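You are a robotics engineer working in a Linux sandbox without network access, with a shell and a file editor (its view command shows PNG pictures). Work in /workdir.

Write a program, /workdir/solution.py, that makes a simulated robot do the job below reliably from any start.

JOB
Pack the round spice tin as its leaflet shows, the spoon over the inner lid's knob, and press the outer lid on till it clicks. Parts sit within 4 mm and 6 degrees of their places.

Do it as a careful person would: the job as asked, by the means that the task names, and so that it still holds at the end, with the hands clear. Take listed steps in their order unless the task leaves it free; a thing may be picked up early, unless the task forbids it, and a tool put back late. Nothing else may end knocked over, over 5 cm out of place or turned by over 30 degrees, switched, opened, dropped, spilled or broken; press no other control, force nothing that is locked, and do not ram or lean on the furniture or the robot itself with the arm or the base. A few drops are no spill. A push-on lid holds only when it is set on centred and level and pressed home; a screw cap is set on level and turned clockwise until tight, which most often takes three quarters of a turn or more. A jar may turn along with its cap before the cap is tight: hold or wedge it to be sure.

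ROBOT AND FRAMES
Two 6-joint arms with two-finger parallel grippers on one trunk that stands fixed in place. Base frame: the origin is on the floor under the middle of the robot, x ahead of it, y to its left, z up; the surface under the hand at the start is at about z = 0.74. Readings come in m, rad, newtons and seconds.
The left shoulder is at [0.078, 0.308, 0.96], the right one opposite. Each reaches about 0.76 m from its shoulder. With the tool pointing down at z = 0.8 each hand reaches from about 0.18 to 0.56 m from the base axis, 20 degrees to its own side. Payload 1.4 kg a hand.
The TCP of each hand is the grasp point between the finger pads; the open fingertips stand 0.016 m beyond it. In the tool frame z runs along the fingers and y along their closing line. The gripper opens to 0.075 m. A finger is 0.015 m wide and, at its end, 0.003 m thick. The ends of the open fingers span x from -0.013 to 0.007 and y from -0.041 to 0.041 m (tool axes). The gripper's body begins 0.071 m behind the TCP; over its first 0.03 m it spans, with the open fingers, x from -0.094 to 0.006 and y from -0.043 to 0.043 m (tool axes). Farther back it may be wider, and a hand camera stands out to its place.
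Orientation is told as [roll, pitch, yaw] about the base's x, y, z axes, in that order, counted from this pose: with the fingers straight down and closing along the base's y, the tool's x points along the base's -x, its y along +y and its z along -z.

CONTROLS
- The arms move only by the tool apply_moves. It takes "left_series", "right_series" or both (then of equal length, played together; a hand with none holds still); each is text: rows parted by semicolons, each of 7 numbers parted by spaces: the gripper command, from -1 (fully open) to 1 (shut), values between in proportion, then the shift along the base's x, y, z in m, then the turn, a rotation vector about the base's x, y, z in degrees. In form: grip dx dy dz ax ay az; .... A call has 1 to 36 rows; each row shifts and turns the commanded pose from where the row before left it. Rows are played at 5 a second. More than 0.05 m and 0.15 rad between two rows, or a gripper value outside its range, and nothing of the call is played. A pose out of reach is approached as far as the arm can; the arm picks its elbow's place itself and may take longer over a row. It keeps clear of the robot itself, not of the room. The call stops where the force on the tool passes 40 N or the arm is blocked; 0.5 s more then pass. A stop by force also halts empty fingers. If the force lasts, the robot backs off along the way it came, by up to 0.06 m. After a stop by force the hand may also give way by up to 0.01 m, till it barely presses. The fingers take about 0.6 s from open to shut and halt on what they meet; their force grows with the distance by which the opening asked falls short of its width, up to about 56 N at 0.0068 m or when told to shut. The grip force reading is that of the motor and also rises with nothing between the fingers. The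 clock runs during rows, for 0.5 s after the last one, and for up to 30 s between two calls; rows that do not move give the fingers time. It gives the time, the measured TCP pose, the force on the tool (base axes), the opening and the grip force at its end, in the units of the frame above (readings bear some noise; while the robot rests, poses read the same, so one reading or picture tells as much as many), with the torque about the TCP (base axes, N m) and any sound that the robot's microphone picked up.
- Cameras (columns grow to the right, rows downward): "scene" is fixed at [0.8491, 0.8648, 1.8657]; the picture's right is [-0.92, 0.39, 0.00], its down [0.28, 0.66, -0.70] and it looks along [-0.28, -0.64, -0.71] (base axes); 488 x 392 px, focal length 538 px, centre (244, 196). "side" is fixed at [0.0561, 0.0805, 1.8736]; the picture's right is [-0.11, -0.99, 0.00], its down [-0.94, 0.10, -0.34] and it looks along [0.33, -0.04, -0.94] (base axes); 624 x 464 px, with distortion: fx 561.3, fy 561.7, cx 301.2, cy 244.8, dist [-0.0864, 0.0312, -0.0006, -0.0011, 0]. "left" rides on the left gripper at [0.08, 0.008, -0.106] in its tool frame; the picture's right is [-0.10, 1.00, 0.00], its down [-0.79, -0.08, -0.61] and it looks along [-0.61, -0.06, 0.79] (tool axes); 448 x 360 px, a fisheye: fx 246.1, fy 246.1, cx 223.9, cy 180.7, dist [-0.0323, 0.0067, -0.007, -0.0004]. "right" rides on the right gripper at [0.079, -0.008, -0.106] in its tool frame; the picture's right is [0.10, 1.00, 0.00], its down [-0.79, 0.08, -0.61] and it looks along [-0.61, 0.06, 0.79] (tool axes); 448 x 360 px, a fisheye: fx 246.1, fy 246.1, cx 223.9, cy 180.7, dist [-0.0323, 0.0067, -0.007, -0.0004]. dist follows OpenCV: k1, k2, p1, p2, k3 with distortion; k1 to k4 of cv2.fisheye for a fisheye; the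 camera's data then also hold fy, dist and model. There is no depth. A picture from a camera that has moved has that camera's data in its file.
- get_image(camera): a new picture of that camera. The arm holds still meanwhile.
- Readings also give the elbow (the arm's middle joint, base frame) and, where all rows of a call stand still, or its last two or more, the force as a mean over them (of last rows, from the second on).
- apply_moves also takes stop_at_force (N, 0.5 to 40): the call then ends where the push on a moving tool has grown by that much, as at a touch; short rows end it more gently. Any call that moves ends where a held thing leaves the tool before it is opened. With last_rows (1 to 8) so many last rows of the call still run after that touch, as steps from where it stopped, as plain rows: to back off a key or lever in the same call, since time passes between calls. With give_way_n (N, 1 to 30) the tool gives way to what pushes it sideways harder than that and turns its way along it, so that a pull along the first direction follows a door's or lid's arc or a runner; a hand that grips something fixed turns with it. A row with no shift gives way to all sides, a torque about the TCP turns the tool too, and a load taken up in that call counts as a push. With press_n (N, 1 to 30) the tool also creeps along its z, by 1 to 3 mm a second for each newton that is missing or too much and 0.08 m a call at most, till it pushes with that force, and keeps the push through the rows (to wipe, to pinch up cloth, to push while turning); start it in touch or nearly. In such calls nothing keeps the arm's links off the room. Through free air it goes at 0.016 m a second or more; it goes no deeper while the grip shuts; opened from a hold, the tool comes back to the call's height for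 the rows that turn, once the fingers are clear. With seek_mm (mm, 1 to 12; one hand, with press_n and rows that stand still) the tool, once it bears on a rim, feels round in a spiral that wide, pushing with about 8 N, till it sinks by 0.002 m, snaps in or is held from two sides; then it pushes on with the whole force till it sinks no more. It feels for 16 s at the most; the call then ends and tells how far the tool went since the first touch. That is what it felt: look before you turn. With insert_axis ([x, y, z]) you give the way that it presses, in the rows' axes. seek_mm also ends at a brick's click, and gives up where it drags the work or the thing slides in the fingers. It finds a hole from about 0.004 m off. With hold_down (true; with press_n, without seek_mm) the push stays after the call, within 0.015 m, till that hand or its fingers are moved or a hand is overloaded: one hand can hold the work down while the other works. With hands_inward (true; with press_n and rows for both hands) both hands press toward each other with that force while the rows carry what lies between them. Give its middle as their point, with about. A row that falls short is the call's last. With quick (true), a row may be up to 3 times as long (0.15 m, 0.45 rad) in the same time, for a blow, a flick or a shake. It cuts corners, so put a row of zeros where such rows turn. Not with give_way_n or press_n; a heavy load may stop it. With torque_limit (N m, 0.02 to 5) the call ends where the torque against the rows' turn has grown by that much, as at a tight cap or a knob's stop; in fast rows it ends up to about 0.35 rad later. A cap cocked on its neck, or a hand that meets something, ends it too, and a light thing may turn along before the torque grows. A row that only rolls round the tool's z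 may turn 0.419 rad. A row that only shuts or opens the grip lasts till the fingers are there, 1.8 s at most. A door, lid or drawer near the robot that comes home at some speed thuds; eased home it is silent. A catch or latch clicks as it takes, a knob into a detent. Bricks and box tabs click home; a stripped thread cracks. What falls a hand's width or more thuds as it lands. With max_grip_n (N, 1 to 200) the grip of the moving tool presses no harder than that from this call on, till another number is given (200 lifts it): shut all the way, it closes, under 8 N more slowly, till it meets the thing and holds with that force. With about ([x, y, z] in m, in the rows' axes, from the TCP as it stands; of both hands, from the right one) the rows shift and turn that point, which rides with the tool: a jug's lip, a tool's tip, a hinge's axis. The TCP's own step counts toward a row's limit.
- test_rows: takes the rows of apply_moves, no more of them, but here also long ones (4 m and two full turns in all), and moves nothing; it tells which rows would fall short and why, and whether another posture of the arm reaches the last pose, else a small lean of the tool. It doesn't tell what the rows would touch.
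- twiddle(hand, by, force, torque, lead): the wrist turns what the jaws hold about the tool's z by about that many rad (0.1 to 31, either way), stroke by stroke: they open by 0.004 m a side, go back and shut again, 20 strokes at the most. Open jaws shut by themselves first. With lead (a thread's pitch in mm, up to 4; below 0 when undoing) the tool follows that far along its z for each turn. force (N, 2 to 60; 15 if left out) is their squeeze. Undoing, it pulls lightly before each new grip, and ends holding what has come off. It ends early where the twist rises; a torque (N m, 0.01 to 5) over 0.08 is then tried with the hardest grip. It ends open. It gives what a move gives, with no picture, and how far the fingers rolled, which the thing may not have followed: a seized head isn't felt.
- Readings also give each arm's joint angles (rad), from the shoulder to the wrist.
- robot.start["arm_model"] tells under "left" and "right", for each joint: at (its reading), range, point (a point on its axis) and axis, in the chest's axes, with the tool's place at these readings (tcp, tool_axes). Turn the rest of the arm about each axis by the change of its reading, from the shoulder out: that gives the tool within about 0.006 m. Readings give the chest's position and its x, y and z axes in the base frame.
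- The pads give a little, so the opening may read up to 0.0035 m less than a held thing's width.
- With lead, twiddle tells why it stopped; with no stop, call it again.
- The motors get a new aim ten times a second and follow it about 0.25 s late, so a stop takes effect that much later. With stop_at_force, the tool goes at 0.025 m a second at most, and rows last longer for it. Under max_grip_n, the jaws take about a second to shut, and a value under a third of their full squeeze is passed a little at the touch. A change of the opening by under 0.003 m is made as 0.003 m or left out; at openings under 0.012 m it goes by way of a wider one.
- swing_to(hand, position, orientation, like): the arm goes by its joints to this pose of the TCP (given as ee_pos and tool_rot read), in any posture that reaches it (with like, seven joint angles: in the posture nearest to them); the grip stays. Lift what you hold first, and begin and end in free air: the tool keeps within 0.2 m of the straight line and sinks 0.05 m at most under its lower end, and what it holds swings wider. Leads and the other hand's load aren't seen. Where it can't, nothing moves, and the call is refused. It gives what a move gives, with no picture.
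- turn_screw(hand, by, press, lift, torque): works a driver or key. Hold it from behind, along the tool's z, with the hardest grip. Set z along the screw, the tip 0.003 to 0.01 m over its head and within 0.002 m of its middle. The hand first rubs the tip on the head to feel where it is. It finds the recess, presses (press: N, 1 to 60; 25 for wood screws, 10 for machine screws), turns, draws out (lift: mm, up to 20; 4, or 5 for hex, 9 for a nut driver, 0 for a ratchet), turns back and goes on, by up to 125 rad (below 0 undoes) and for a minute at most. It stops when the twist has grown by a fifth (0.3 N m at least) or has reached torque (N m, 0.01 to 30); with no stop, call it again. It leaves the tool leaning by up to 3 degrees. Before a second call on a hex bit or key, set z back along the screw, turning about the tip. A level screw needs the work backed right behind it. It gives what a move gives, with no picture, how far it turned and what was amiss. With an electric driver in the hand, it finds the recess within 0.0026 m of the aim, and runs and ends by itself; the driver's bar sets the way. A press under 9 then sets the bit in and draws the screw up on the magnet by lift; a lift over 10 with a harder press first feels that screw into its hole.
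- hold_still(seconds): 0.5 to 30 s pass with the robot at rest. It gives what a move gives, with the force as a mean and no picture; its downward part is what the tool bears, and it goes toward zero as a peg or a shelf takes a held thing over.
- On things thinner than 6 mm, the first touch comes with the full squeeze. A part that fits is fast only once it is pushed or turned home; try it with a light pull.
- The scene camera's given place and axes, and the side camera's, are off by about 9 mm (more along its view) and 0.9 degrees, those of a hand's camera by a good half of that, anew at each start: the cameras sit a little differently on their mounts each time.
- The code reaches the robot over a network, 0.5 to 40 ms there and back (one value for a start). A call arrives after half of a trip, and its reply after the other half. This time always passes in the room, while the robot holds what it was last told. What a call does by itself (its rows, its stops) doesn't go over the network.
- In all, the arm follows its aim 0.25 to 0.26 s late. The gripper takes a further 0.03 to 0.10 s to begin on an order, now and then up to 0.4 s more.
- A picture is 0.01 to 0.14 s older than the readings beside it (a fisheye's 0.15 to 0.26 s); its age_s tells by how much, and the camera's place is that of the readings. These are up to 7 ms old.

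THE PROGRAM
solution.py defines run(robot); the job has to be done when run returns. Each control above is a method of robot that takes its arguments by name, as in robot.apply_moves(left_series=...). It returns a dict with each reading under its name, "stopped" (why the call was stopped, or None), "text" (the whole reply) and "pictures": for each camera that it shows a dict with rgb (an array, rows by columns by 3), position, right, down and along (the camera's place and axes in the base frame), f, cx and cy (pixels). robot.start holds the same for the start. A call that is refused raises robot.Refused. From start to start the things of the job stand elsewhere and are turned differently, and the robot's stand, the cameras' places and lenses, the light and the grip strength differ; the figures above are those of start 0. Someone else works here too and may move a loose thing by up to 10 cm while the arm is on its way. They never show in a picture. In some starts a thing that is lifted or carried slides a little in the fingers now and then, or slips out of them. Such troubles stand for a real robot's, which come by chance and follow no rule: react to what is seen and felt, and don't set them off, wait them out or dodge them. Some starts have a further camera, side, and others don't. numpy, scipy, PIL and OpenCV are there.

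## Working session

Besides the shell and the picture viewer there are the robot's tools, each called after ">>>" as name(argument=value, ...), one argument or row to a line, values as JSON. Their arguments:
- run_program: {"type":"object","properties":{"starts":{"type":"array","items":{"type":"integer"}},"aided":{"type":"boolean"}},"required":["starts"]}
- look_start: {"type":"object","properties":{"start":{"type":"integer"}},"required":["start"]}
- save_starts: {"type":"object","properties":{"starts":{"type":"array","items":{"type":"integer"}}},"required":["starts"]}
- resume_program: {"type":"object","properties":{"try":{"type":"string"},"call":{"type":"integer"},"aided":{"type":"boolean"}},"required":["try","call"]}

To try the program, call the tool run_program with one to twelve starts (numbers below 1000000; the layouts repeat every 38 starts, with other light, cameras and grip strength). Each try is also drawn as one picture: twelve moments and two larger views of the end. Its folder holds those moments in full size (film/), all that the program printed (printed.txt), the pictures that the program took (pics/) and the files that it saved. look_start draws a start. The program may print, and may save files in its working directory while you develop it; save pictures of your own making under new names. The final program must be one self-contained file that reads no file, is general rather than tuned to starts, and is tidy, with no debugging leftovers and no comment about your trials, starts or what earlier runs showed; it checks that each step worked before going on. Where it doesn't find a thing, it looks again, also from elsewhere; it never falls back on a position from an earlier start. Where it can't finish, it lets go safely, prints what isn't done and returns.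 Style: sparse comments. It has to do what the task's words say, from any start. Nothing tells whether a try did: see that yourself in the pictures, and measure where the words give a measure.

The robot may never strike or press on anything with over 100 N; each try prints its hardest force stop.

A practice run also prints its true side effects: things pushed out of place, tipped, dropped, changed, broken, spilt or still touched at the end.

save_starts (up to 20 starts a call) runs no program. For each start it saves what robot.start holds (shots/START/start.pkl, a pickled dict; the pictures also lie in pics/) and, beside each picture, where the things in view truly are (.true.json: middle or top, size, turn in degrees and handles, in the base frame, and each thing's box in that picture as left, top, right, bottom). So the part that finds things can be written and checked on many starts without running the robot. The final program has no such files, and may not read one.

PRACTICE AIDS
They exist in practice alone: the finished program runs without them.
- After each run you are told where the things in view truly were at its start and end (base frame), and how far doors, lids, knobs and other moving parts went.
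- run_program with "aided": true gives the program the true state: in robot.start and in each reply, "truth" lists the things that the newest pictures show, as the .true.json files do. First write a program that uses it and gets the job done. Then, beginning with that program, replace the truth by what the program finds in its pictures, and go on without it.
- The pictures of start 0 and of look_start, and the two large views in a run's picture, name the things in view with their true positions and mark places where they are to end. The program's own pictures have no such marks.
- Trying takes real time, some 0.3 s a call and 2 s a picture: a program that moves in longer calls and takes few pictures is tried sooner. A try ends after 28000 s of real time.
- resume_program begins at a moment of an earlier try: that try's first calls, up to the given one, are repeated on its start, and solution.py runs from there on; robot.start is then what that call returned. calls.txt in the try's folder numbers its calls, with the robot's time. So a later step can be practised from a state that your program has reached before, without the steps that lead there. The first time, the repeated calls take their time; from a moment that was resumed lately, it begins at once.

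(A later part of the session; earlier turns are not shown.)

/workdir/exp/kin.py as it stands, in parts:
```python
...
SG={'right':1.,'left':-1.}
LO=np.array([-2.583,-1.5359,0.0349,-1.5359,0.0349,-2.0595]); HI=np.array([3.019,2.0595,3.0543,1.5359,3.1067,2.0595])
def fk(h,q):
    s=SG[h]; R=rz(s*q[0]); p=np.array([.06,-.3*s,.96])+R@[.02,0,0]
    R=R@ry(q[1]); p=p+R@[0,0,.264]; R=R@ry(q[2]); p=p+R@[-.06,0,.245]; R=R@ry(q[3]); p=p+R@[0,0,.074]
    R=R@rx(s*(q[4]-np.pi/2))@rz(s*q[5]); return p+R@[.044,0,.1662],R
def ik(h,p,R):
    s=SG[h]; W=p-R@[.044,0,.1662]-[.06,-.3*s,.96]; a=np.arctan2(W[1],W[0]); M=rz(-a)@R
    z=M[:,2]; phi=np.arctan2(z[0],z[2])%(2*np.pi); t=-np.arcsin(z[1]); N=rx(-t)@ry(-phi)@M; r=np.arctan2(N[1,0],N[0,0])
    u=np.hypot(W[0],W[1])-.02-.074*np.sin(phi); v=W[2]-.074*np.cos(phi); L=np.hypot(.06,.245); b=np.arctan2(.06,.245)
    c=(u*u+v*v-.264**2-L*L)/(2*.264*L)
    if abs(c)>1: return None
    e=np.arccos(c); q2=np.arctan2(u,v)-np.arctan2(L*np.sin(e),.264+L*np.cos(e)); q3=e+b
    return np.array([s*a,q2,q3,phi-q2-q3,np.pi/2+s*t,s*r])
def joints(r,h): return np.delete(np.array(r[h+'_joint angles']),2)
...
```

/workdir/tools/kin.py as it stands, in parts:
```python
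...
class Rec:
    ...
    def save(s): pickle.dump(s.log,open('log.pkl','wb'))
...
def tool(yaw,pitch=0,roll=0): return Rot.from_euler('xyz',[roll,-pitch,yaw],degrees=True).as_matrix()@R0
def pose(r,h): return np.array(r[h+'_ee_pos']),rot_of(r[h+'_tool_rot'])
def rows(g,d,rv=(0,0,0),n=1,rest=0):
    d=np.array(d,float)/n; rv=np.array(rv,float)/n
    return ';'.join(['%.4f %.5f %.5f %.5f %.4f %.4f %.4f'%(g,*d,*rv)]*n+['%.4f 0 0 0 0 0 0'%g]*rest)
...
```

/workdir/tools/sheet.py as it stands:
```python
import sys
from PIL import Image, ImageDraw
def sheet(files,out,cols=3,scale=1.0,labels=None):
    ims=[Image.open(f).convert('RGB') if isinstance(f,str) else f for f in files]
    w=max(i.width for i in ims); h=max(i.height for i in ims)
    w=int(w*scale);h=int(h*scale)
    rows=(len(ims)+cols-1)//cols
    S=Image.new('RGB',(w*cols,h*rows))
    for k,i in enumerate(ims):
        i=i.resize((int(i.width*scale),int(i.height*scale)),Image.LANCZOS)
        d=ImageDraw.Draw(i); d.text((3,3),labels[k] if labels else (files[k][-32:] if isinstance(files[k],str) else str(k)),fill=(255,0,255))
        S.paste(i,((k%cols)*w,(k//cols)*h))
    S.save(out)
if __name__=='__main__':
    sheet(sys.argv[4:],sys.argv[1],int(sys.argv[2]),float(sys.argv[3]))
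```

```bash
cd /workdir; python3 - <<'E'
import sys; sys.path.insert(0,'tools')
from kin import *
import matplotlib
E
cd /workdir; python3 - <<'E'
import sys; sys.path.insert(0,'tools')
from kin import *
np.set_printoptions(precision=1,suppress=True,linewidth=200)
L=pickle.load(open('runs/005_start2/log.pkl','rb'))
q0=L[1][1]['qc']
for i,(n,k,r) in enumerate(L[:146]):
    if 'qc' not in k: continue
    if i%2==1 or i<26: print(i,k.get('tag'),' '.join('%4.0f'%v for v in (k['qc']-q0)*1000),' | ',' '.join('%4.0f'%v for v in (joints(r,'right')-q0)*1000),' | ',(pose(r,'right')[0]-fk('right',k['qc'])[0])*1000,r['right_wrist_force'])
E
python3 tools/sheet.py view/a.png 4 1 runs/005_start2/pics/[12]*left.png
```

```text
1 None    0    0    0    0    0    0  |    -0  -12   -3   24   -5    5  |  [-4.1 -1.1  6.7] [-3.5, -1.6, -0.2]
2 j0    3    0    0    0    0    0  |     2  -12   -5   19   -5    7  |  [-2.3 -0.6  6.7] [-0.6, 0.1, 0.8]
3 j0    6   -0    0   -0    0   -0  |     3  -12   -5   17   -5    7  |  [-1.7 -0.8  6.5] [-0.6, -0.3, 0.6]
4 j0    9   -0    0   -0    0   -0  |     5  -12   -5   17   -5    7  |  [-1.4 -1.2  6.8] [-0.9, -1.3, 0.6]
5 j0   12   -0    0   -0    0    0  |     9  -11    2    5   -7    5  |  [-0.3 -0.5  4.5] [-0.6, -0.3, 1.0]
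6 j0   15   -0    0   -0    0    0  |    10  -12    2    5   -5    7  |  [-0.4 -0.7  4.5] [-0.1, 0.4, 0.0]
7 j0   18    0    0    0    0   -0  |    14   -7   -3    6   -5    5  |  [ 0.2 -0.4  3.9] [-2.5, -1.3, -0.1]
8 j0   15   -0    0   -0    0    0  |    12   -9   -3    6   -5    5  |  [-0.3  0.3  3.9] [-0.9, -0.9, -0.2]
9 j0   12   -0    0   -0    0    0  |    12   -9   -1    5   -5    5  |  [-1.   1.1  4. ] [-0.9, 0.7, 0.2]
10 j0    9   -0    0   -0    0   -0  |    10   -7   -3    6   -5    3  |  [-0.7  1.5  3.7] [-1.4, 0.5, -0.9]
11 j0    6   -0    0   -0    0   -0  |     9   -7   -5    6   -5    3  |  [-1.   2.3  3.7] [-1.1, -0.2, 0.0]
12 j0    3    0    0    0    0    0  |     7   -7   -5    6   -5    3  |  [-0.9  2.5  3.7] [-0.8, 0.1, 0.7]
13 j0    0   -0    0   -0    0    0  |     5   -7   -5    6   -5    3  |  [-1.   2.9  3.8] [-1.3, -1.4, -0.3]
14 j0   -3   -0    0   -0    0   -0  |     2   -5   -7    8   -5    3  |  [-0.9  2.4  3.9] [-2.4, -1.1, 0.1]
15 j0   -6   -0    0   -0    0   -0  |    -2   -5   -7    8   -5    1  |  [-1.3  2.9  4.1] [-2.7, -0.9, -0.9]
16 j0   -9    0    0    0    0   -0  |    -5   -7   -5    6   -5    1  |  [-1.1  2.4  4. ] [-0.2, -0.1, 0.6]
17 j0  -12   -0    0   -0    0    0  |    -7   -5   -7    8   -5    1  |  [-1.3  3.1  3.9] [-0.2, -0.1, 0.3]
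18 j0  -15    0    0    0    0    0  |   -11   -5   -8    8   -5    1  |  [-1.   3.2  3.8] [-0.7, -0.6, 1.0]
19 j0  -18   -0    0   -0    0   -0  |   -14   -5   -7    6   -5    1  |  [-0.7  2.9  3.9] [0.3, 0.4, 0.7]
20 j0  -15    0    0    0    0    0  |   -12   -5   -7    8   -5    3  |  [-0.4  2.   3.8] [0.0, -0.3, 0.1]
21 j0  -12   -0    0   -0    0    0  |   -11   -5   -7    6   -5    1  |  [-0.3  1.7  3.9] [0.3, 0.2, 1.7]
22 j0   -9    0    0    0    0   -0  |    -9   -5   -7    6   -5    1  |  [0.  0.9 3.8] [-0.7, -0.4, -0.2]
23 j0   -6   -0    0   -0    0   -0  |    -9   -5   -7    6   -5    1  |  [0.5 0.1 3.9] [-1.2, -0.1, -0.5]
24 j0   -3   -0    0   -0    0   -0  |    -5   -5   -7    8   -5    1  |  [ 0.4 -0.2  3.6] [-2.2, -0.9, 0.4]
25 j0    0   -0    0   -0    0    0  |    -5   -7   -5    6   -5    1  |  [ 0.9 -0.5  3.9] [0.9, 0.4, 0.9]
27 j1    0    6    0   -0    0   -0  |    -4   -9    6    1   -5    1  |  [-0.3 -0.2  4.4] [0.7, 0.7, 1.0]
29 j1    0   12   -0    0    0   -0  |    -2   -9    9   -2   -5    0  |  [0.1 0.2 6.3] [0.5, 0.3, 1.1]
31 j1    0   18    0   -0    0    0  |    -2   10   -3    8   -5    0  |  [-0.3 -0.   4.4] [-4.2, -1.5, -0.5]
33 j1    0   12   -0    0    0   -0  |    -2   10   -3    6   -5    1  |  [-0.7  0.2  1.8] [-1.6, -0.9, 0.5]
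35 j1    0    6    0   -0    0   -0  |    -2    9   -5    5   -4    1  |  [-0.2 -0.1 -0.4] [0.3, 0.5, 0.7]
37 j1    0   -0    0   -0    0    0  |    -2    9   -3    1   -4    1  |  [-0.4  0.2 -3. ] [0.9, 0.7, -0.2]
39 j1    0   -6    0    0    0   -0  |    -2    9   -3    1   -4    1  |  [-0.9 -0.1 -5.4] [0.6, 0.1, 0.2]
41 j1    0  -12    0    0    0    0  |    -0    7   -1   -1   -2    1  |  [-1.5 -0.1 -7.7] [0.0, 1.1, 0.0]
43 j1    0  -18    0   -0    0    0  |    -0   -2    6   -2   -4    1  |  [-2.2 -0.6 -8.1] [1.7, -0.1, 0.1]
45 j1    0  -12    0    0    0    0  |    -2   -2    7   -2   -4    1  |  [-1.9 -0.7 -5.7] [1.5, 0.3, -0.8]
47 j1    0   -6    0    0    0   -0  |    -2   -2    7   -4   -4    1  |  [-1.5 -0.6 -3.3] [1.3, 1.3, 0.5]
49 j1    0   -0    0   -0    0    0  |    -0    0    6   -2   -2    1  |  [-1.  -0.1 -0.9] [-0.5, -1.0, 0.4]
51 j2    0   -0    6   -0    0    0  |    -2   -4   11   -2   -4    1  |  [-0.3 -0.7  0. ] [2.1, 1.7, 1.4]
53 j2    0   -0   12   -0    0    0  |    -2   -2   12   -2   -4    0  |  [ 0.4 -0.1  0.6] [1.3, 1.1, 0.7]
55 j2    0   -0   18   -0    0    0  |    -0   -4   19   -2   -2    1  |  [0.3 0.4 1. ] [0.8, -0.6, 0.9]
57 j2    0   -0   12   -0    0    0  |    -0    0   11    3   -2    1  |  [-0.1  0.   0.4] [-2.6, -1.9, -0.3]
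59 j2    0   -0    6   -0    0    0  |    -2   -2    2    3   -4    1  |  [0.7 0.1 1.4] [2.1, 1.0, -0.2]
61 j2    0   -0    0   -0    0    0  |    -4    0   -3    5   -4    0  |  [ 0.2 -1.1  0.5] [-2.9, -1.2, -0.2]
63 j2    0   -0   -6    0    0   -0  |    -4    2  -14    6   -4    0  |  [ 0.8 -0.6  1.4] [1.1, 1.1, -0.2]
65 j2    0   -0  -12    0    0   -0  |    -0    2  -14    5   -2    1  |  [-0.8 -0.1 -0. ] [0.0, -0.7, -0.4]
67 j2    0   -0  -18    0    0    0  |    -0    0  -14    1   -2    1  |  [-1.5 -0.3 -1.4] [-0.7, -0.6, 0.6]
69 j2    0   -0  -12    0    0   -0  |    -0    0  -14    1   -2    1  |  [ 0.   0.1 -0.2] [-0.2, 0.6, 1.9]
71 j2    0   -0   -6    0    0   -0  |    -2   -2   -1   -1   -2    1  |  [-0.3 -0.7 -0.2] [2.5, 2.2, -0.1]
73 j2    0   -0    0   -0    0    0  |    -2   -4   12   -6   -2    1  |  [-1.4 -1.  -1.7] [1.0, 1.0, 0.1]
75 j3    0   -0    0   16    0    0  |    -0   -2    9    5   -2    0  |  [ 0.5  0.3 -1.8] [0.6, 0.2, 0.4]
77 j3    0   -0    0   32    0    0  |    -2    0    2   26   -2    1  |  [ 0.9  0.2 -1.2] [-1.6, -1.4, -1.7]
79 j3    0   -0    0   48    0    0  |    -0    0    4   34   -2    0  |  [ 2.   1.  -1.6] [0.3, -0.5, -0.5]
81 j3    0   -0    0   32    0    0  |    -0    2   -3   38   -2    0  |  [-0.3 -0.3  0.2] [-2.3, -1.0, -0.4]
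83 j3    0   -0    0   16    0    0  |    -0   -2    2   22   -2    0  |  [-1.9 -0.6  0.4] [-1.0, -0.7, 0.0]
85 j3    0   -0    0   -0    0    0  |    -0   -2    6    3   -2    1  |  [-2.  -0.7 -0.2] [1.3, 0.6, 0.7]
87 j3    0   -0    0  -16    0    0  |    -0   -2    4   -6   -2    1  |  [-3.5 -1.2 -0. ] [2.0, 0.7, -0.5]
89 j3    0   -0    0  -32    0    0  |    -0    0    4  -20   -2    1  |  [-3.7 -1.7 -0.4] [-0.3, -0.2, -0.2]
91 j3    0   -0    0  -48    0    0  |    -0    0    2  -36   -4    1  |  [-3.3 -1.3 -0.5] [-1.9, -0.3, -1.4]
93 j3    0   -0    0  -32    0    0  |    -2    0    2  -34   -4    1  |  [-0.  -0.3 -0.8] [-0.7, -0.1, -0.3]
95 j3    0   -0    0  -16    0    0  |    -2   -2    4  -25   -4    1  |  [ 1.2  0.5 -0.6] [0.1, 0.2, 1.1]
97 j3    0   -0    0   -0    0    0  |    -0   -2    4  -13   -2    1  |  [ 1.6  0.8 -0.9] [-0.5, 1.2, -0.2]
99 j4    0   -0    0   -0   16    0  |    -0    0    4  -11    9    0  |  [ 0.8  1.7 -1.1] [-0.3, -1.1, -1.0]
101 j4    0   -0    0   -0   32    0  |    -2   -2    6  -13   24    0  |  [ 1.2  1.5 -0.8] [1.9, 0.5, 0.2]
103 j4    0   -0    0   -0   48    0  |    -0    0   -0   -4   40    1  |  [ 0.   1.3 -0.6] [-1.9, -2.0, -0.8]
105 j4    0   -0    0   -0   32    0  |    -0   -2    2   -6   35    1  |  [ 0.7 -0.6 -0.4] [-0.5, -0.4, -0.2]
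107 j4    0   -0    0   -0   16    0  |    -0   -2    4   -6   24    1  |  [ 1.2 -0.9 -0.5] [0.7, 0.6, 0.6]
109 j4    0   -0    0   -0    0    0  |     2   -2    4   -6   14    1  |  [ 1.3 -1.4 -0.2] [0.4, -0.1, -0.2]
111 j4    0   -0    0   -0  -16    0  |    -0    0   -0   -4   -5    1  |  [ 1.1 -0.9 -0.1] [0.0, 0.7, 0.2]
113 j4    0   -0    0   -0  -32    0  |     2    0   -0   -2  -25    1  |  [ 0.3 -0.2 -0.5] [-2.9, -0.8, -0.9]
115 j4    0   -0    0   -0  -48    0  |     2    0    2   -2  -35    1  |  [ 1.  -1.5 -0.6] [-0.3, 0.5, 0.8]
117 j4    0   -0    0   -0  -32    0  |    -2    0    2   -2  -33    0  |  [ 0.5 -0.2 -0.5] [-2.0, -0.6, 0.2]
119 j4    0   -0    0   -0  -16    0  |     2   -2    4   -4  -21    1  |  [-0.2  1.4 -0.3] [1.7, 0.4, 0.3]
121 j4    0   -0    0   -0    0    0  |    -2   -2    2   -4  -12    1  |  [ 0.   1.1 -0.1] [-1.0, 0.0, 1.1]
123 j5    0   -0    0   -0    0   16  |    -0    0    2   -4   -9    8  |  [-0.2  1.2 -0.4] [-0.8, -0.3, 0.2]
125 j5    0   -0    0   -0    0   32  |     2    2   -3    1   -7   26  |  [-0.4  1.4 -0.1] [-2.0, -0.9, 0.4]
127 j5    0   -0    0   -0    0   48  |    -4   -2   -0   -2   -5   36  |  [ 0.5 -0.4  0.4] [1.9, 1.6, 0.7]
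129 j5    0   -0    0   -0    0   32  |    -0   -2    2   -2   -4   36  |  [-0.3  0.9  0.2] [1.7, 1.3, 0.2]
131 j5    0   -0    0   -0    0   16  |    -2    0   -0   -2   -5   21  |  [-0.   0.4 -0.1] [0.4, 0.2, 0.6]
133 j5    0   -0    0   -0    0    0  |    -0    0   -0   -2   -5   12  |  [-0.3  0.9  0. ] [-0.8, 0.2, -0.1]
135 j5    0   -0    0   -0    0  -16  |    -0    0   -0   -1   -5  -11  |  [-0.2  0.7 -0.1] [0.2, -0.6, 0.4]
137 j5    0   -0    0   -0    0  -32  |    -0    0   -1   -1   -5  -20  |  [-0.1  1.2 -0.1] [-0.3, 0.1, -0.6]
139 j5    0   -0    0   -0    0  -48  |    -2    0   -0   -2   -5  -41  |  [-0.   0.7 -0.1] [0.1, -0.2, 0.8]
141 j5    0   -0    0   -0    0  -32  |    -2    0   -0   -1   -5  -35  |  [ 0.2  0.3 -0.1] [-0.6, -0.6, 0.5]
143 j5    0   -0    0   -0    0  -16  |    -0   -2    2   -2   -5  -27  |  [-0.2  0.1 -0.1] [1.2, 0.3, -0.3]
145 j5    0   -0    0   -0    0    0  |    -2    0   -0   -1   -5  -11  |  [ 0.1 -0.3 -0.2] [0.1, 0.2, -0.6]Traceback (most recent call last):
  File "<stdin>", line 3, in <module>
ModuleNotFoundError: No module named 'matplotlib'
```

View /workdir/view/a.png

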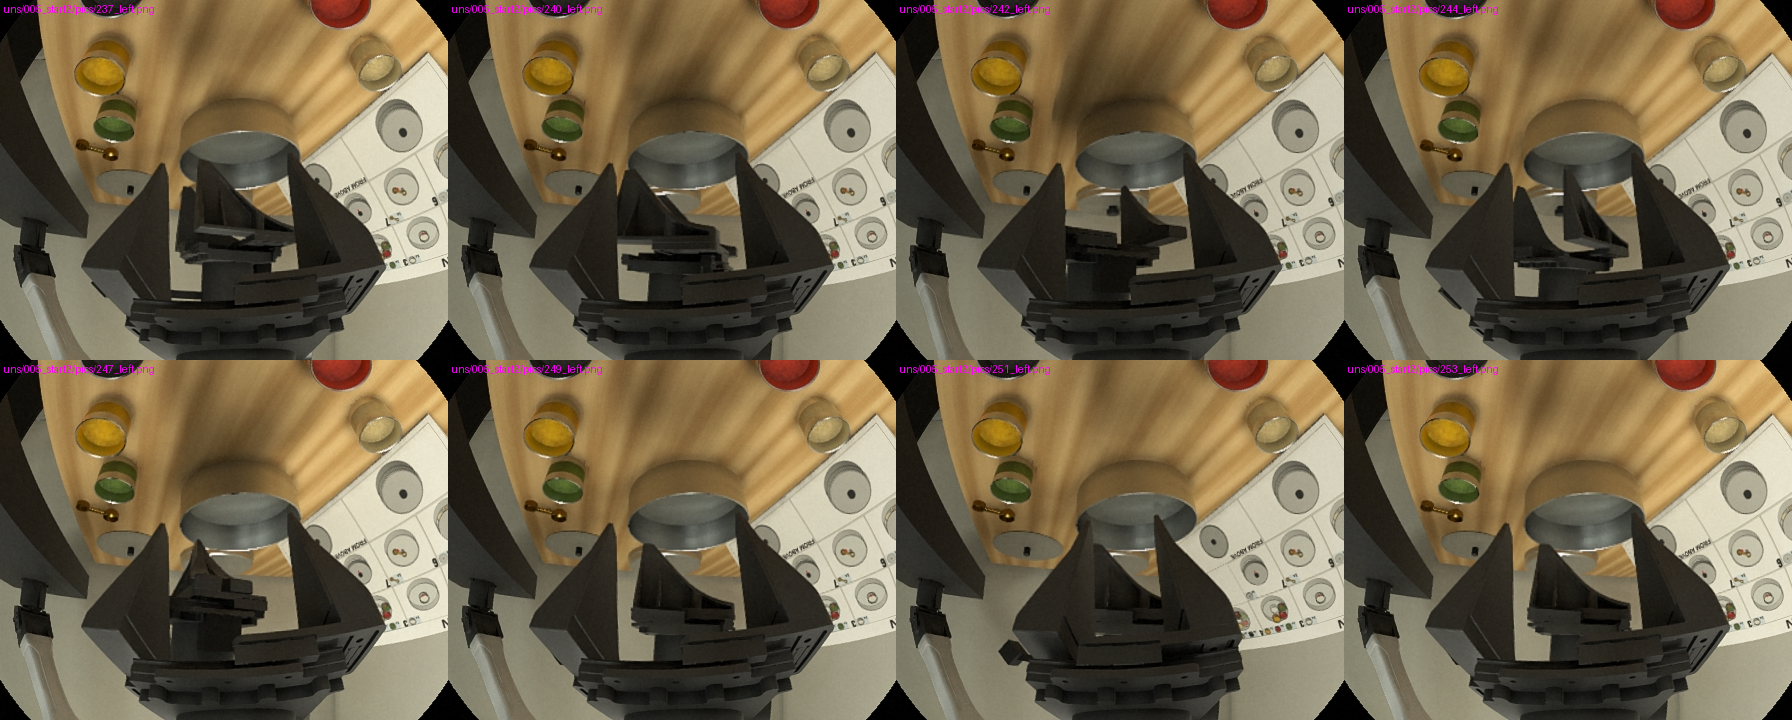

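```bash
cd /workdir; python3 - <<'E'
import sys; sys.path.insert(0,'tools')
from kin import *
np.set_printoptions(precision=1,suppress=True,linewidth=200)
L=pickle.load(open('runs/005_start2/log.pkl','rb'))
pp=None
for i,(n,k,r) in enumerate(L[145:206]):
    pc=fk('right',k['qc'])[0]
    if pp is not None: print(i,k['right_series'].count(';')+1,round(r['time_s']-t,2),(pc-pp)*1000,' dq',' '.join('%4.0f'%v for v in (k['qc']-qp)*1000),' | ',' '.join('%4.0f'%v for v in (joints(r,'right')-k['qc'])*1000),' | ',(pose(r,'right')[0]-pc)*1000)
    pp=pc;qp=k['qc'];t=r['time_s']
E
```

```text
1 2 0.9 [-11.8 -33.8 -27.5]  dq  -55  -97  283 -186    0  -55  |     1   15  -10   10   -4    6  |  [-1.5  0.5 -3.5]
2 3 1.1 [-9.7  6.3  8.3]  dq   22  -35   27    8    0   22  |    -5   22  -13   -1   -4   -9  |  [ 2.3 -1.1 -5.7]
3 1 0.7 [0.6 1.4 0.3]  dq    2    5   -9    4    0    2  |    -6   17   -6   -3   -4  -10  |  [ 1.1 -1.7 -5.9]
4 3 1.1 [ 26.9  25.1 -10.8]  dq   23  172 -263   91    0   23  |    -6  -10    5   -7   -4   -8  |  [ 2.1 -1.6  2.6]
5 1 0.9 [ 7.1 -9.3  4.6]  dq  -24    8  -34   25    0  -24  |     2   -8    2   -8   -4    4  |  [1.5 2.5 2.8]
6 3 1.1 [-1.9  2.2  0.2]  dq    6   -4    7   -3    0    6  |    -2   -6   -2   -7   -4   -2  |  [2.9 1.2 2.5]
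7 2 1.1 [-43.3 -16.4  -3.3]  dq   10 -202  375 -172    0   10  |    -5   14    0    3   -4   -8  |  [-1.4 -2.5 -5.2]
8 3 1.1 [-7.5  3.4  2.9]  dq   15  -24   28   -5    0   15  |    -3   19   -7    4   -4   -5  |  [-0.8 -1.1 -5.3]
9 1 0.7 [ 0.7 -0.7  3. ]  dq   -2   -3   -8   11    0   -2  |    -1   16    3   -5   -4   -5  |  [-1.3 -0.6 -7. ]
10 3 1.1 [47.7 13.1 31.4]  dq  -22  199 -476  277    0  -22  |     2  -14    2   -6   -4    7  |  [1.  2.6 5.1]
11 1 0.7 [ 3.8 -2.2 -7.3]  dq   -8   16    1  -16    0   -8  |     3  -11   -1    6   -4    8  |  [-1.3  1.9  4.7]
12 3 1.1 [ 1.3  0.2 -1.1]  dq   -1    8  -10    2    0   -1  |     3  -14    6    6   -4    7  |  [-2.6  1.2  4.6]
13 2 1.0 [-34.8  14.3  25.5]  dq   61 -138  146   -7    0   61  |    -5   16   -1  -12   -5  -10  |  [ 2.8 -0.1 -5.9]
14 3 1.1 [-2.8  1.4 -3.6]  dq    6   -8   28  -20    0    6  |    -5   22  -17    5   -5   -9  |  [ 2.1 -1.  -4.9]
15 1 0.7 [ 0.6 -1.  -0.7]  dq   -2    0    2   -2    0   -2  |    -3   20   -8    8   -5   -7  |  [-0.3 -1.2 -5.4]
16 3 1.1 [ 26.5 -40.2 -14.4]  dq -104   36   -5  -31    0 -104  |     0   -7  -14   18   -4    6  |  [-0.4  0.6  6.5]
17 1 0.8 [-8.3  6.7  5.7]  dq   21  -27   24    3    0   21  |    -5   16  -17   12   -4   -7  |  [ 1.2 -1.6 -2.1]
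18 3 1.1 [-1.6  2.3 -2.6]  dq    6   -1   12  -11    0    6  |    -4   14   -7   12   -4   -7  |  [-1.4 -2.3 -3.3]
19 2 0.9 [-23.4 -13.5 -13.5]  dq   -6 -107  236 -129    0   -6  |     1   16   -6    8   -4   -3  |  [-1.5 -0.2 -4.5]
20 3 1.1 [ 5.9 -5.4 -9. ]  dq  -17   22   -1  -22    0  -17  |     2   -3   -7   13   -4    7  |  [-1.3  1.3  3.1]
21 1 0.7 [-0.6 -1.8 -2.5]  dq   -3   -2   14  -12    0   -3  |     5   -2   -8   15   -4    8  |  [-1.4  2.2  3. ]
22 3 1.2 [ 9.3 16.1 24.7]  dq   25   41 -171  129    0   25  |    -3  -14   13  -13   -4   -6  |  [ 0.4 -0.1  1.7]
23 1 0.7 [-6.   8.8 -2.7]  dq   24   -5   20  -15    0   24  |    -2   -8   -7   -1   -4   -7  |  [2.7 0.4 4.7]
24 3 1.1 [-2.4  0.8  2.6]  dq    4  -10    6    4    0    4  |    -4   -1   -6   -4   -4   -7  |  [3.  0.5 1.1]
25 2 0.9 [ -0.   29.7 -10.2]  dq   58   70  -80   10    0   58  |    -3  -14    6   -5   -4   -7  |  [ 1.2 -0.4  3.9]
26 3 1.1 [-1.5  2.4  9.9]  dq    6   -7  -28   35    0    6  |    -4   -7    4   -9   -5   -9  |  [ 2.1 -0.4  1.6]
27 1 0.7 [ 2.7 -0.2  1.5]  dq   -3   10  -23   14    0   -3  |    -3  -11    2   -6   -5   -6  |  [2.  0.6 3.7]
28 3 1.1 [  2.2 -27.7   5.7]  dq  -56  -56   73  -18    0  -56  |     4   21  -11    4   -4   10  |  [-1.1  2.9 -5.8]
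29 1 0.8 [-1.7  4.7  4.2]  dq   11    1  -18   17    0   11  |    -3   17    7  -10   -4    1  |  [-0.7 -0.6 -8.3]
30 3 1.1 [ 2.6 -2.3  1.4]  dq   -7    5  -15    9    0   -7  |     1   13    7  -10   -4    6  |  [-1.  1. -7.]
31 5 1.5 [ 24.9  23.9 -51.9]  dq   21  197 -143  -53    0   21  |    -4  -20   22   10   -4   -8  |  [-4.6 -4.1  4.1]
32 5 1.5 [7.3 9.6 9.1]  dq   10   59 -146   87    0   10  |    -6  -20   16  -14   -4   -9  |  [ 1.8 -1.3  4.3]
33 3 1.1 [-2.1  2.8  2.3]  dq    7   -4   -2    6    0    7  |    -4  -14    6   -8   -4   -8  |  [ 2.  -0.3  4.1]
34 5 1.5 [-11.5 -41.7   1.6]  dq  -67 -159  285 -126    0  -67  |     5    9    0    6   -4   10  |  [-3.5  1.7 -3.4]
35 3 1.1 [ 6.   8.5 -4.7]  dq   11   48  -67   19    0   11  |    -1  -22   14   -2   -4    1  |  [-0.7 -0.2  6. ]
36 5 1.5 [ 0.2 -0.3  2.6]  dq   -1   -2   -7    9    0   -1  |    -1  -17    9   -8   -4    2  |  [1.  1.1 4.5]
37 4 1.3 [-53.2   7.   25. ]  dq   69 -217  277  -60    0   69  |    -2   15  -11    4   -5   -7  |  [ 1.  -0.  -3.7]
38 5 1.5 [-9.4  4.4 -9.7]  dq   20  -15   64  -49    0   20  |    -3   18  -13   15   -5   -6  |  [-1.1 -1.4 -3.5]
39 3 1.1 [1.5 0.1 2.6]  dq   -2    3  -15   12    0   -2  |    -3   15    1    5   -5   -5  |  [-2.2 -1.9 -6. ]
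40 5 1.5 [  9.4   2.1 -25.8]  dq   -7   65   -4  -62    0   -7  |     2  -13    1   15   -5    2  |  [-3.1  0.8  5.1]
41 3 1.2 [-3.1 -1.4  9.3]  dq    1  -25    3   21    0    1  |     1   12   -2   -6   -5    1  |  [-0.2  1.7 -4.1]
42 5 1.5 [ 0.4 -1.4 -1.5]  dq   -3    0    6   -6    0   -3  |     4   10   -7   -2   -5    5  |  [-0.4  2.7 -2.7]
43 5 1.5 [ 52.1 -34.1  -4.3]  dq -121  136 -219   83    0 -121  |     2  -19   22  -17   -4    7  |  [-1.   1.3  2. ]
44 5 1.5 [-4.2  1.7  1.1]  dq    7  -15   23   -8    0    7  |    -2   -4   -1   -9   -4    2  |  [2.4 1.  1.3]
45 3 1.1 [ 1.9  0.4 -1.3]  dq   -1   10  -12    2    0   -1  |    -1  -12    7   -9   -4    3  |  [1.1 1.  2.5]
46 5 1.5 [-26.1  33.4  30.3]  dq   91  -64  -10   74    0   91  |    -5   20    7  -13   -4  -10  |  [  0.5  -2.  -10.3]
47 3 1.1 [ 9.2 -2.6  1.1]  dq  -15   32  -59   27    0  -15  |     5   -4    6  -13   -4    5  |  [ 0.4  2.9 -0. ]
48 5 1.5 [ 0.6  2.1 -2.1]  dq    3    8   -6   -2    0    3  |     1  -12    7   -7   -4    2  |  [0.3 1.5 3. ]
49 4 1.3 [-10.1   6.  -33.9]  dq   22    1  135 -136    0   22  |    -0  -16  -13   16   -4   -4  |  [1.4 1.4 9.1]
50 5 1.5 [ 6.5 -1.7  6.6]  dq  -10   14  -52   38    0  -10  |     5  -11    4   -8   -4    4  |  [0.6 3.7 3.2]
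51 3 1.1 [-2.9 -0.8 -2.5]  dq    2  -11   29  -18    0    2  |     3   -3   -9    5   -4    3  |  [0.2 2.9 2.8]
52 5 1.5 [ 11.3 -35.7  35.5]  dq  -82  -56  -46  102    0  -82  |     4   24   -4   -8   -4   10  |  [-0.1  2.7 -8.7]
53 3 1.1 [ 8.9 -7.5  7.3]  dq  -23   21  -65   44    0  -23  |     5   11   -3   -7   -4   11  |  [ 0.1  3.  -3.9]
54 5 1.5 [-2.6 -0.7 -0.4]  dq    1  -13   24  -11    0    1  |     4   20  -16    2   -4   10  |  [ 0.9  3.  -4.4]
55 4 1.4 [-16.1  50.3  -2.5]  dq  115   40  -59   19    0  115  |     1  -16    4  -10   -4   -6  |  [2.  1.8 5.7]
56 5 1.5 [-3.8 -4.6  7.3]  dq   -5  -30   24    7    0   -5  |     2   10  -11  -10   -4   -1  |  [ 3.3  3.7 -1.9]
57 3 1.1 [ 2.3  0.1 -0.9]  dq   -2   10  -14    4    0   -2  |     5    2   -1   -8   -4    1  |  [ 0.5  3.1 -1.1]
58 5 1.5 [ 31.9 -35.1 -41.9]  dq  -99   88   13 -100    0  -99  |     5  -14   -8   16   -4   11  |  [-0.9  2.9  8.3]
59 3 1.1 [7.6 6.2 3.4]  dq    6   46  -97   51    0    6  |     2  -11    6   -4   -4    5  |  [-0.1  1.8  3.5]
60 5 1.5 [2.8 2.6 1.5]  dq    3   19  -40   21    0    3  |     1  -14    8   -9   -4    5  |  [1.3 1.3 4.1]
```

```bash
cd /workdir; cat exp/base.py exp/kin.py > solution.py; cat >> solution.py <<'E'
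def run(robot):
    rb=Rec(robot); rng=np.random.default_rng(int(robot.start['left_ee_pos'][0]*1e4)); cmd={h:pose(robot.start,h) for h in SG}
    def to(h,p,R,g=-1):
        qa=ik(h,*cmd[h]); qb=ik(h,p,R); n=int(np.ceil(max(np.abs(qb-qa).max()/.08,np.linalg.norm(p-cmd[h][0])/.03,1)))
        out=[]; p0,Rc=cmd[h]
        for i in range(1,n+1):
            p1,R1=fk(h,qa+(qb-qa)*i/n); out.append(rows(g,p1-p0,Rot.from_matrix(R1@Rc.T).as_rotvec(degrees=True))); p0,Rc=p1,R1
        for i in range(0,n,34): r=rb.apply_moves(**{h+'_series':';'.join(out[i:i+34])})
        cmd[h]=(p,R); rb.log[-1][1].update(qc=qb,h=h)
        if r['stopped'] or 'reach' in r['text']: print(r['text']); cmd[h]=pose(r,h)
    try:
        T={t['name']:t for t in robot.start['truth']}; tin=np.array(T['round spice tin']['centre'])
        park={'left':(np.array([.25,.48,.97]),tool(40)),'right':(np.array([.25,-.42,.97]),tool(-20))}
        to('left',*park['left']); to('right',*park['right'])
        rb.get_image(camera='scene'); rb.get_image(camera='side')
        for h in ('right','left'):
            k=0
            while k<26:
                p=np.array([rng.uniform(.28,.52),rng.uniform(-.3,.1) if h=='right' else rng.uniform(-.1,.25),rng.uniform(.86,.96)])
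                rad=np.degrees(np.arctan2(p[1]+.3*SG[h],p[0]-.06)); R=tool(rad+rng.uniform(-80,80),rng.uniform(-8,35),rng.uniform(-5,5))
                q=ik(h,p,R); cam=p+R@[.08,0,-.107]; body=p+R@[-.094,0,-.08]
                if q is None or (q<LO+.08).any() or (q>HI-.08).any() or q[2]<.5 or body[0]>.56 or cam[0]<.2: continue
                look=cam+(R@[-.35,0,.93])*(cam[2]-.76)/-(R@[-.35,0,.93])[2]
                if not(.25<look[0]<.6 and -.35<look[1]<.22): continue
                to(h,p,R); rb.get_image(camera=h); k+=1
                if k%4==0:
                    for j in range(2):
                        to(h,p+rng.uniform(-.01,.01,3),R); rb.get_image(camera=h)
            to(h,*park[h])
    finally: rb.save()
E
```

```text
(no output)
```

>>> run_program(
  starts=[0,7,12,21],
  aided=true,
)

```text
start 0: the program ran to its end; ended at 210 s after 158 calls; force stops 0; side effects: none; picture: runs/006_start0/film.png
truly, at the start (base frame, m): round spice tin middle [0.487, -0.097, 0.768], turned -86.0 degrees; salt cup middle [0.284, 0.165, 0.761], turned 14.0 degrees; turmeric cup middle [0.335, 0.073, 0.761], turned 174.0 degrees; chilli cup middle [0.558, 0.303, 0.761], turned -73.0 degrees; fenugreek cup middle [0.562, 0.074, 0.761], turned -179.0 degrees; cumin cup middle [0.441, 0.095, 0.761], turned -47.0 degrees; coriander cup middle [0.501, 0.198, 0.761], turned -58.0 degrees; pepper cup middle [0.287, 0.284, 0.761], turned 109.0 degrees; flat inner lid middle [0.35, -0.342, 0.751], turned -161.0 degrees; brass spice spoon middle [0.336, -0.131, 0.747], turned 57.0 degrees; deep outer lid middle [0.619, -0.369, 0.765], turned 43.0 degrees; upright skewer middle [0.575, 0.565, 0.82], turned -90.0 degrees; three-armed handle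 middle [0.637, 0.44, 0.756], turned -90.0 degrees; upright skewer middle [0.645, 0.565, 0.82], turned -90.0 degrees; skewer peg board middle [0.645, 0.565, 0.751], turned -90.0 degrees
truly, at the end (base frame, m): round spice tin middle [0.487, -0.097, 0.768], turned -86.0 degrees; salt cup middle [0.284, 0.165, 0.761], turned 14.0 degrees; turmeric cup middle [0.335, 0.073, 0.761], turned 174.0 degrees; chilli cup middle [0.558, 0.303, 0.761], turned -73.0 degrees; fenugreek cup middle [0.562, 0.074, 0.761], turned -179.0 degrees; cumin cup middle [0.441, 0.095, 0.761], turned -47.0 degrees; coriander cup middle [0.501, 0.198, 0.761], turned -58.0 degrees; pepper cup middle [0.287, 0.284, 0.761], turned 109.0 degrees; flat inner lid middle [0.35, -0.342, 0.751], turned -161.0 degrees; brass spice spoon middle [0.336, -0.131, 0.747], turned 57.0 degrees; deep outer lid middle [0.619, -0.369, 0.765], turned 43.0 degrees; upright skewer middle [0.575, 0.565, 0.82], turned -90.0 degrees; three-armed handle middle [0.637, 0.44, 0.756], turned -90.0 degrees; upright skewer middle [0.645, 0.565, 0.82], turned -90.0 degrees

start 7: the program crashed; ended at 133 s after 106 calls; force stops 0; side effects: none; picture: runs/006_start7/film.png
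truly, at the start (base frame, m): round spice tin middle [0.5, -0.11, 0.768], turned -99.0 degrees; salt cup middle [0.499, 0.289, 0.761], turned -127.0 degrees; turmeric cup middle [0.325, 0.046, 0.761], turned -42.0 degrees; chilli cup middle [0.592, 0.266, 0.761], turned -28.0 degrees; fenugreek cup middle [0.535, 0.071, 0.761], turned -2.0 degrees; cumin cup middle [0.473, 0.169, 0.761], turned 150.0 degrees; coriander cup middle [0.599, 0.166, 0.761], turned -81.0 degrees; pepper cup middle [0.31, 0.195, 0.761], turned -32.0 degrees; flat inner lid middle [0.357, -0.344, 0.751], turned -103.0 degrees; brass spice spoon middle [0.295, -0.118, 0.747], turned -61.0 degrees; deep outer lid middle [0.606, -0.352, 0.765], turned -167.0 degrees; upright skewer middle [0.575, 0.565, 0.82], turned -90.0 degrees; three-armed handle middle [0.637, 0.44, 0.756], turned -90.0 degrees; upright skewer middle [0.645, 0.565, 0.82], turned -90.0 degrees; skewer peg board middle [0.645, 0.565, 0.751], turned -90.0 degrees
truly, at the end (base frame, m): round spice tin middle [0.5, -0.11, 0.768], turned -99.0 degrees; salt cup middle [0.499, 0.289, 0.761], turned -127.0 degrees; turmeric cup middle [0.325, 0.046, 0.761], turned -42.0 degrees; chilli cup middle [0.592, 0.266, 0.761], turned -28.0 degrees; fenugreek cup middle [0.535, 0.071, 0.761], turned -2.0 degrees; cumin cup middle [0.473, 0.169, 0.761], turned 150.0 degrees; coriander cup middle [0.599, 0.166, 0.761], turned -81.0 degrees; pepper cup middle [0.31, 0.195, 0.761], turned -32.0 degrees; flat inner lid middle [0.357, -0.344, 0.751], turned -103.0 degrees; brass spice spoon middle [0.295, -0.118, 0.747], turned -61.0 degrees; deep outer lid middle [0.606, -0.352, 0.765], turned -167.0 degrees; spice tin leaflet middle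 [0.787, 0.041, 0.873], turned -81.0 degrees
Traceback (most recent call last):
  File "solution.py", line 71, in run
    to(h,p,R); rb.get_image(camera=h); k+=1
    ~~^^^^^^^
  File "solution.py", line 54, in to
    for i in range(0,n,34): r=rb.apply_moves(**{h+'_series':';'.join(out[i:i+34])})
                              ~~~~~~~~~~~~~~^^^^^^^^^^^^^^^^^^^^^^^^^^^^^^^^^^^^^^^
  File "solution.py", line 9, in f
    t=time.time(); out=getattr(s.r,n)(**k); out['wall']=time.time()-t
                       ~~~~~~~~~~~~~~^^^^^
Refused: row 5 steps farther than a row can; nothing moved

start 12: the program ran to its end; ended at 209 s after 158 calls; force stops 0; side effects: none; picture: runs/006_start12/film.png
truly, at the start (base frame, m): round spice tin middle [0.542, -0.072, 0.768], turned 176.0 degrees; salt cup middle [0.508, 0.117, 0.761], turned -63.0 degrees; turmeric cup middle [0.278, -0.009, 0.761], turned -179.0 degrees; chilli cup middle [0.401, 0.253, 0.761], turned 33.0 degrees; fenugreek cup middle [0.613, 0.106, 0.761], turned -169.0 degrees; cumin cup middle [0.367, 0.017, 0.761], turned -15.0 degrees; coriander cup middle [0.336, 0.153, 0.761], turned 106.0 degrees; pepper cup middle [0.298, 0.259, 0.761], turned 33.0 degrees; flat inner lid middle [0.348, -0.284, 0.751], turned 91.0 degrees; brass spice spoon middle [0.268, -0.132, 0.747], turned -36.0 degrees; deep outer lid middle [0.591, -0.328, 0.765], turned -111.0 degrees
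truly, at the end (base frame, m): round spice tin middle [0.542, -0.072, 0.768], turned 176.0 degrees; salt cup middle [0.508, 0.117, 0.761], turned -63.0 degrees; turmeric cup middle [0.278, -0.009, 0.761], turned -179.0 degrees; chilli cup middle [0.401, 0.253, 0.761], turned 33.0 degrees; fenugreek cup middle [0.613, 0.106, 0.761], turned -169.0 degrees; cumin cup middle [0.324, 0.087, 0.761], turned -16.0 degrees; coriander cup middle [0.336, 0.153, 0.761], turned 106.0 degrees; pepper cup middle [0.298, 0.259, 0.761], turned 33.0 degrees; flat inner lid middle [0.348, -0.284, 0.751], turned 91.0 degrees; brass spice spoon middle [0.268, -0.132, 0.747], turned -36.0 degrees; deep outer lid middle [0.591, -0.328, 0.765], turned -111.0 degrees; upright skewer middle [0.575, 0.565, 0.82], turned -90.0 degrees; three-armed handle middle [0.637, 0.44, 0.756], turned -90.0 degrees; upright skewer middle [0.645, 0.565, 0.82], turned -90.0 degrees

start 21: the program ran to its end; ended at 222 s after 158 calls; force stops 0; side effects: none; picture: runs/006_start21/film.png
truly, at the start (base frame, m): round spice tin middle [0.525, -0.125, 0.768], turned -90.0 degrees; salt cup middle [0.681, 0.104, 0.761], turned 117.0 degrees; turmeric cup middle [0.342, -0.038, 0.761], turned -2.0 degrees; chilli cup middle [0.411, 0.218, 0.761], turned -114.0 degrees; fenugreek cup middle [0.583, 0.114, 0.761], turned 102.0 degrees; cumin cup middle [0.547, 0.022, 0.761], turned 83.0 degrees; coriander cup middle [0.322, 0.147, 0.761], turned -98.0 degrees; pepper cup middle [0.496, 0.184, 0.761], turned -79.0 degrees; flat inner lid middle [0.415, -0.337, 0.751], turned -105.0 degrees; brass spice spoon middle [0.358, -0.155, 0.747], turned -80.0 degrees; deep outer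 lid middle [0.702, -0.384, 0.765], turned 86.0 degrees; upright skewer middle [0.625, 0.515, 0.82], turned -90.0 degrees; three-armed handle middle [0.687, 0.39, 0.756], turned -90.0 degrees
truly, at the end (base frame, m): round spice tin middle [0.525, -0.125, 0.768], turned -90.0 degrees; salt cup middle [0.681, 0.104, 0.761], turned 117.0 degrees; turmeric cup middle [0.342, -0.038, 0.761], turned -2.0 degrees; chilli cup middle [0.411, 0.218, 0.761], turned -114.0 degrees; fenugreek cup middle [0.583, 0.114, 0.761], turned 102.0 degrees; cumin cup middle [0.547, 0.022, 0.761], turned 83.0 degrees; coriander cup middle [0.322, 0.147, 0.761], turned -98.0 degrees; pepper cup middle [0.496, 0.184, 0.761], turned -79.0 degrees; flat inner lid middle [0.415, -0.337, 0.751], turned -105.0 degrees; brass spice spoon middle [0.358, -0.155, 0.747], turned -80.0 degrees; deep outer lid middle [0.702, -0.384, 0.765], turned 86.0 degrees; upright skewer middle [0.625, 0.515, 0.82], turned -90.0 degrees
```

```bash
cd /workdir; ls runs
```

```text
003_start2
004_start2
005_start2
006_start0
006_start12
006_start21
006_start7
```

```bash
cd /workdir; cat > tools/cam.py <<'E'
import sys; sys.path.insert(0,'/workdir/tools')
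from kin import *
import cv2, json, glob
np.set_printoptions(precision=4,suppress=True,linewidth=200)
K=np.array([-0.0323,0.0067,-0.007,-0.0004])
def proj(C):
    r=np.hypot(C[...,0],C[...,1])+1e-12; t=np.arctan2(r,C[...,2]); d=t*(1+K[0]*t**2+K[1]*t**4+K[2]*t**6+K[3]*t**8)*246.1/r
    return np.stack([C[...,0]*d+223.9,C[...,1]*d+180.7],-1)
def nominal(h):
    s=SG[h]; a=np.array([-.6094,.0600*s,.7906]); r=np.array([.0979*s,.9952,0]); a/=np.linalg.norm(a); r-=a*(a@r); r/=np.linalg.norm(r)
    return np.array([.0795,-.0079*s,-.107]),np.stack([r,np.cross(a,r),a],1)
E
cat > tools/fingers.py <<'E'
from cam import *
from scipy.optimize import least_squares
from scipy.ndimage import map_coordinates
def contour(rgb,h,w):
    g=cv2.GaussianBlur(rgb.astype(np.float32).max(2),(0,0),0.5)
    t,Rc=nominal(h); out=[]
    for side in (-1,1):
        m=(g<85).astype(np.uint8); m=cv2.morphologyEx(m,cv2.MORPH_OPEN,np.ones((2,2),np.uint8))
        seed=proj((np.array([0,side*(w/2+.006),-.02])-t)@Rc).astype(int); m[seed[1]+35:]=0
        n,lab=cv2.connectedComponents(m); l=lab[seed[1],seed[0]]
        if l==0: return None
        c=max(cv2.findContours((lab==l).astype(np.uint8),cv2.RETR_EXTERNAL,cv2.CHAIN_APPROX_NONE)[0],key=len)[:,0].astype(float)
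        tip=proj((np.array([0.003,side*(w/2+.0015),.016])-t)@Rc)
        top=c[c[:,1].argmin()]
        if np.abs(top-tip).max()>16: return None
        gx=cv2.Sobel(cv2.GaussianBlur(g,(0,0),1),cv2.CV_32F,1,0); gy=cv2.Sobel(cv2.GaussianBlur(g,(0,0),1),cv2.CV_32F,0,1)
        for p in c:
            if p[1]>top[1]+62: continue
            nn=np.array([gx[int(p[1]),int(p[0])],gy[int(p[1]),int(p[0])]]); nn/=np.linalg.norm(nn)+1e-9
            s=np.arange(-3,4.01,.25); pr=map_coordinates(g,(p[1]+s*nn[1],p[0]+s*nn[0]),order=1); d=cv2.GaussianBlur(np.gradient(pr)[None],(0,0),2)[0]
            k=d.argmax()
            if pr[-1]-pr[0]<45 or k in(0,len(s)-1): continue
            e=s[k]+.25*.5*(d[k-1]-d[k+1])/(d[k-1]-2*d[k]+d[k+1])
            out.append((side,*(p+e*nn)))
    return np.array(out)
D=[];cams={}
def add(key,h,rgb,w):
    c=contour(rgb,h,w)
    if c is None or len(c)<200: return
    D.append((cams.setdefault(key,len(cams)),h,w,c[::2]))
for s in range(38):
    st=pickle.load(open(f'shots/{s}/start.pkl','rb'))
    for h in SG: add((s,h),h,st['pictures'][h]['rgb'],st[h+'_grip_width'])
for run,h in (('004_start2','right'),('005_start2','left')):
    L=pickle.load(open(f'runs/{run}/log.pkl','rb'))
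    for n,k,r in L:
        if h+'_grip_width' in r: w=r[h+'_grip_width']
        if n=='get_image' and k['camera']==h and .01<w<.07:
            for _ in range(3): add((2,h),h,r['pictures'][h]['rgb'],w)
print(len(D),len(cams),[d[2] for d in D[-12:]])
ZO=np.array([.016,.008,0,-.008,-.016,-.024,-.032,-.044]); ZI=ZO
def model(m):
    outer=np.stack([np.full(8,m[16])+m[17]*ZO,m[:8],ZO],1); inner=np.stack([m[8:16],np.full(8,m[18]),ZI],1)
    return np.vstack([outer[::-1],[[m[16]+m[17]*.016,m[18],.016]],inner])
m0=np.r_[.003+(.016-ZO)*.35,-.002-(.016-ZO)**2*12,.005,0,0]
def res1(m,x,h,w,c):
    t,Rc=nominal(h); t=t+x[:3]; Rc=Rot.from_rotvec(x[3:]).as_matrix()@Rc; M=model(m); out=[]
    for side in (-1,1):
        P=M*[1,side,1]+[0,side*w/2,0]; U=proj((P-t)@Rc); p=c[c[:,0]==side,1:]
        a=U[:-1];b=U[1:]-a; l=np.clip(((p[:,None]-a)*b).sum(2)/((b*b).sum(1)+1e-9),0,1); d=p[:,None]-a-l[...,None]*b; k=(d*d).sum(2).argmin(1); i=np.arange(len(p))
        out.append(np.linalg.norm(d[i,k],axis=1)*np.sign(d[i,k,0]*b[k,1]-d[i,k,1]*b[k,0]))
    return np.concatenate(out)
X=np.zeros((len(cams),6)); sig=np.r_[[.003]*3,[.005]*3]; m=m0.copy(); msig=np.r_[[.02]*16,.002,.03,.0005]
for it in range(25):
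    N=19+6*len(cams); H=np.zeros((N,N)); g=np.zeros(N); allr=[]
    for ci,h,w,c in D:
        r=res1(m,X[ci],h,w,c); J=np.zeros((len(r),25))
        for j in range(25):
            e=np.zeros(25); e[j]=1e-5; J[:,j]=(res1(m+e[:19],X[ci]+e[19:],h,w,c)-r)/1e-5
        J=np.clip(J,-5000,5000); W=1/(1+(r/(max(.4,6*.7**it)))**2)/.6**2*.3; idx=np.r_[0:19,19+6*ci:25+6*ci]
        H[np.ix_(idx,idx)]+=J.T@(W[:,None]*J); g[idx]+=J.T@(W*r); allr.append(r)
    pw=np.r_[1/msig**2,np.tile(1/sig**2,len(cams))]; H+=np.diag(pw); g+=pw*np.r_[m-m0,X.ravel()]
    d=-np.linalg.solve(H,g); m+=d[:19]; X+=d[19:].reshape(-1,6)
print('med res',np.median(np.abs(np.concatenate(allr)))); print(model(m)*1000)
hs=np.array([k[1]=='left' for k in cams])
for sel in (hs,~hs): print(sel.sum(),'mean',X[sel].mean(0)*1000,'std',X[sel].std(0)*1000)
np.save('tools/finger.npy',model(m))
E
python3 tools/fingers.py
```

```text
54 54 [0.075, 0.075, 0.075, 0.075, 0.075, 0.0751, 0.0751, 0.075, 0.075, 0.075, 0.0751, 0.0751]
med res 0.15331746959541032
[[  3.6843  82.6722 -44.    ]
 [  4.4046  19.518  -32.    ]
 [  4.8847  15.6533 -24.    ]
 [  5.3649  11.6867 -16.    ]
 [  5.8451   7.9887  -8.    ]
 [  6.3253   6.2282   0.    ]
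 [  6.8055   4.3878   8.    ]
 [  7.2857   2.5518  16.    ]
 [  7.2857  -0.082   16.    ]
 [ -3.5479  -0.082   16.    ]
 [-11.186   -0.082    8.    ]
 [-17.6955  -0.082    0.    ]
 [-23.0363  -0.082   -8.    ]
 [-27.7044  -0.082  -16.    ]
 [-21.2     -0.082  -24.    ]
 [-29.648   -0.082  -32.    ]
 [-45.2     -0.082  -44.    ]]
34 mean [ 0.2462  0.5029  0.7409  1.316   0.2611 -0.8313] std [3.5938 3.3359 4.7343 2.7391 1.3598 2.7398]
20 mean [-0.4275  0.3924  2.0453 -3.2539  0.0707  1.6805] std [3.5604 3.334  4.3997 3.0467 1.3574 2.1406]
```

```bash
cd /workdir; python3 tools/sheet.py view/a.png 4 1 $(ls runs/006_start*/pics/*_right.png | awk 'NR%19==3' | head -8) $(ls runs/006_start*/pics/*_left.png | awk 'NR%15==5' | head -8)
```

```text
(no output)
```

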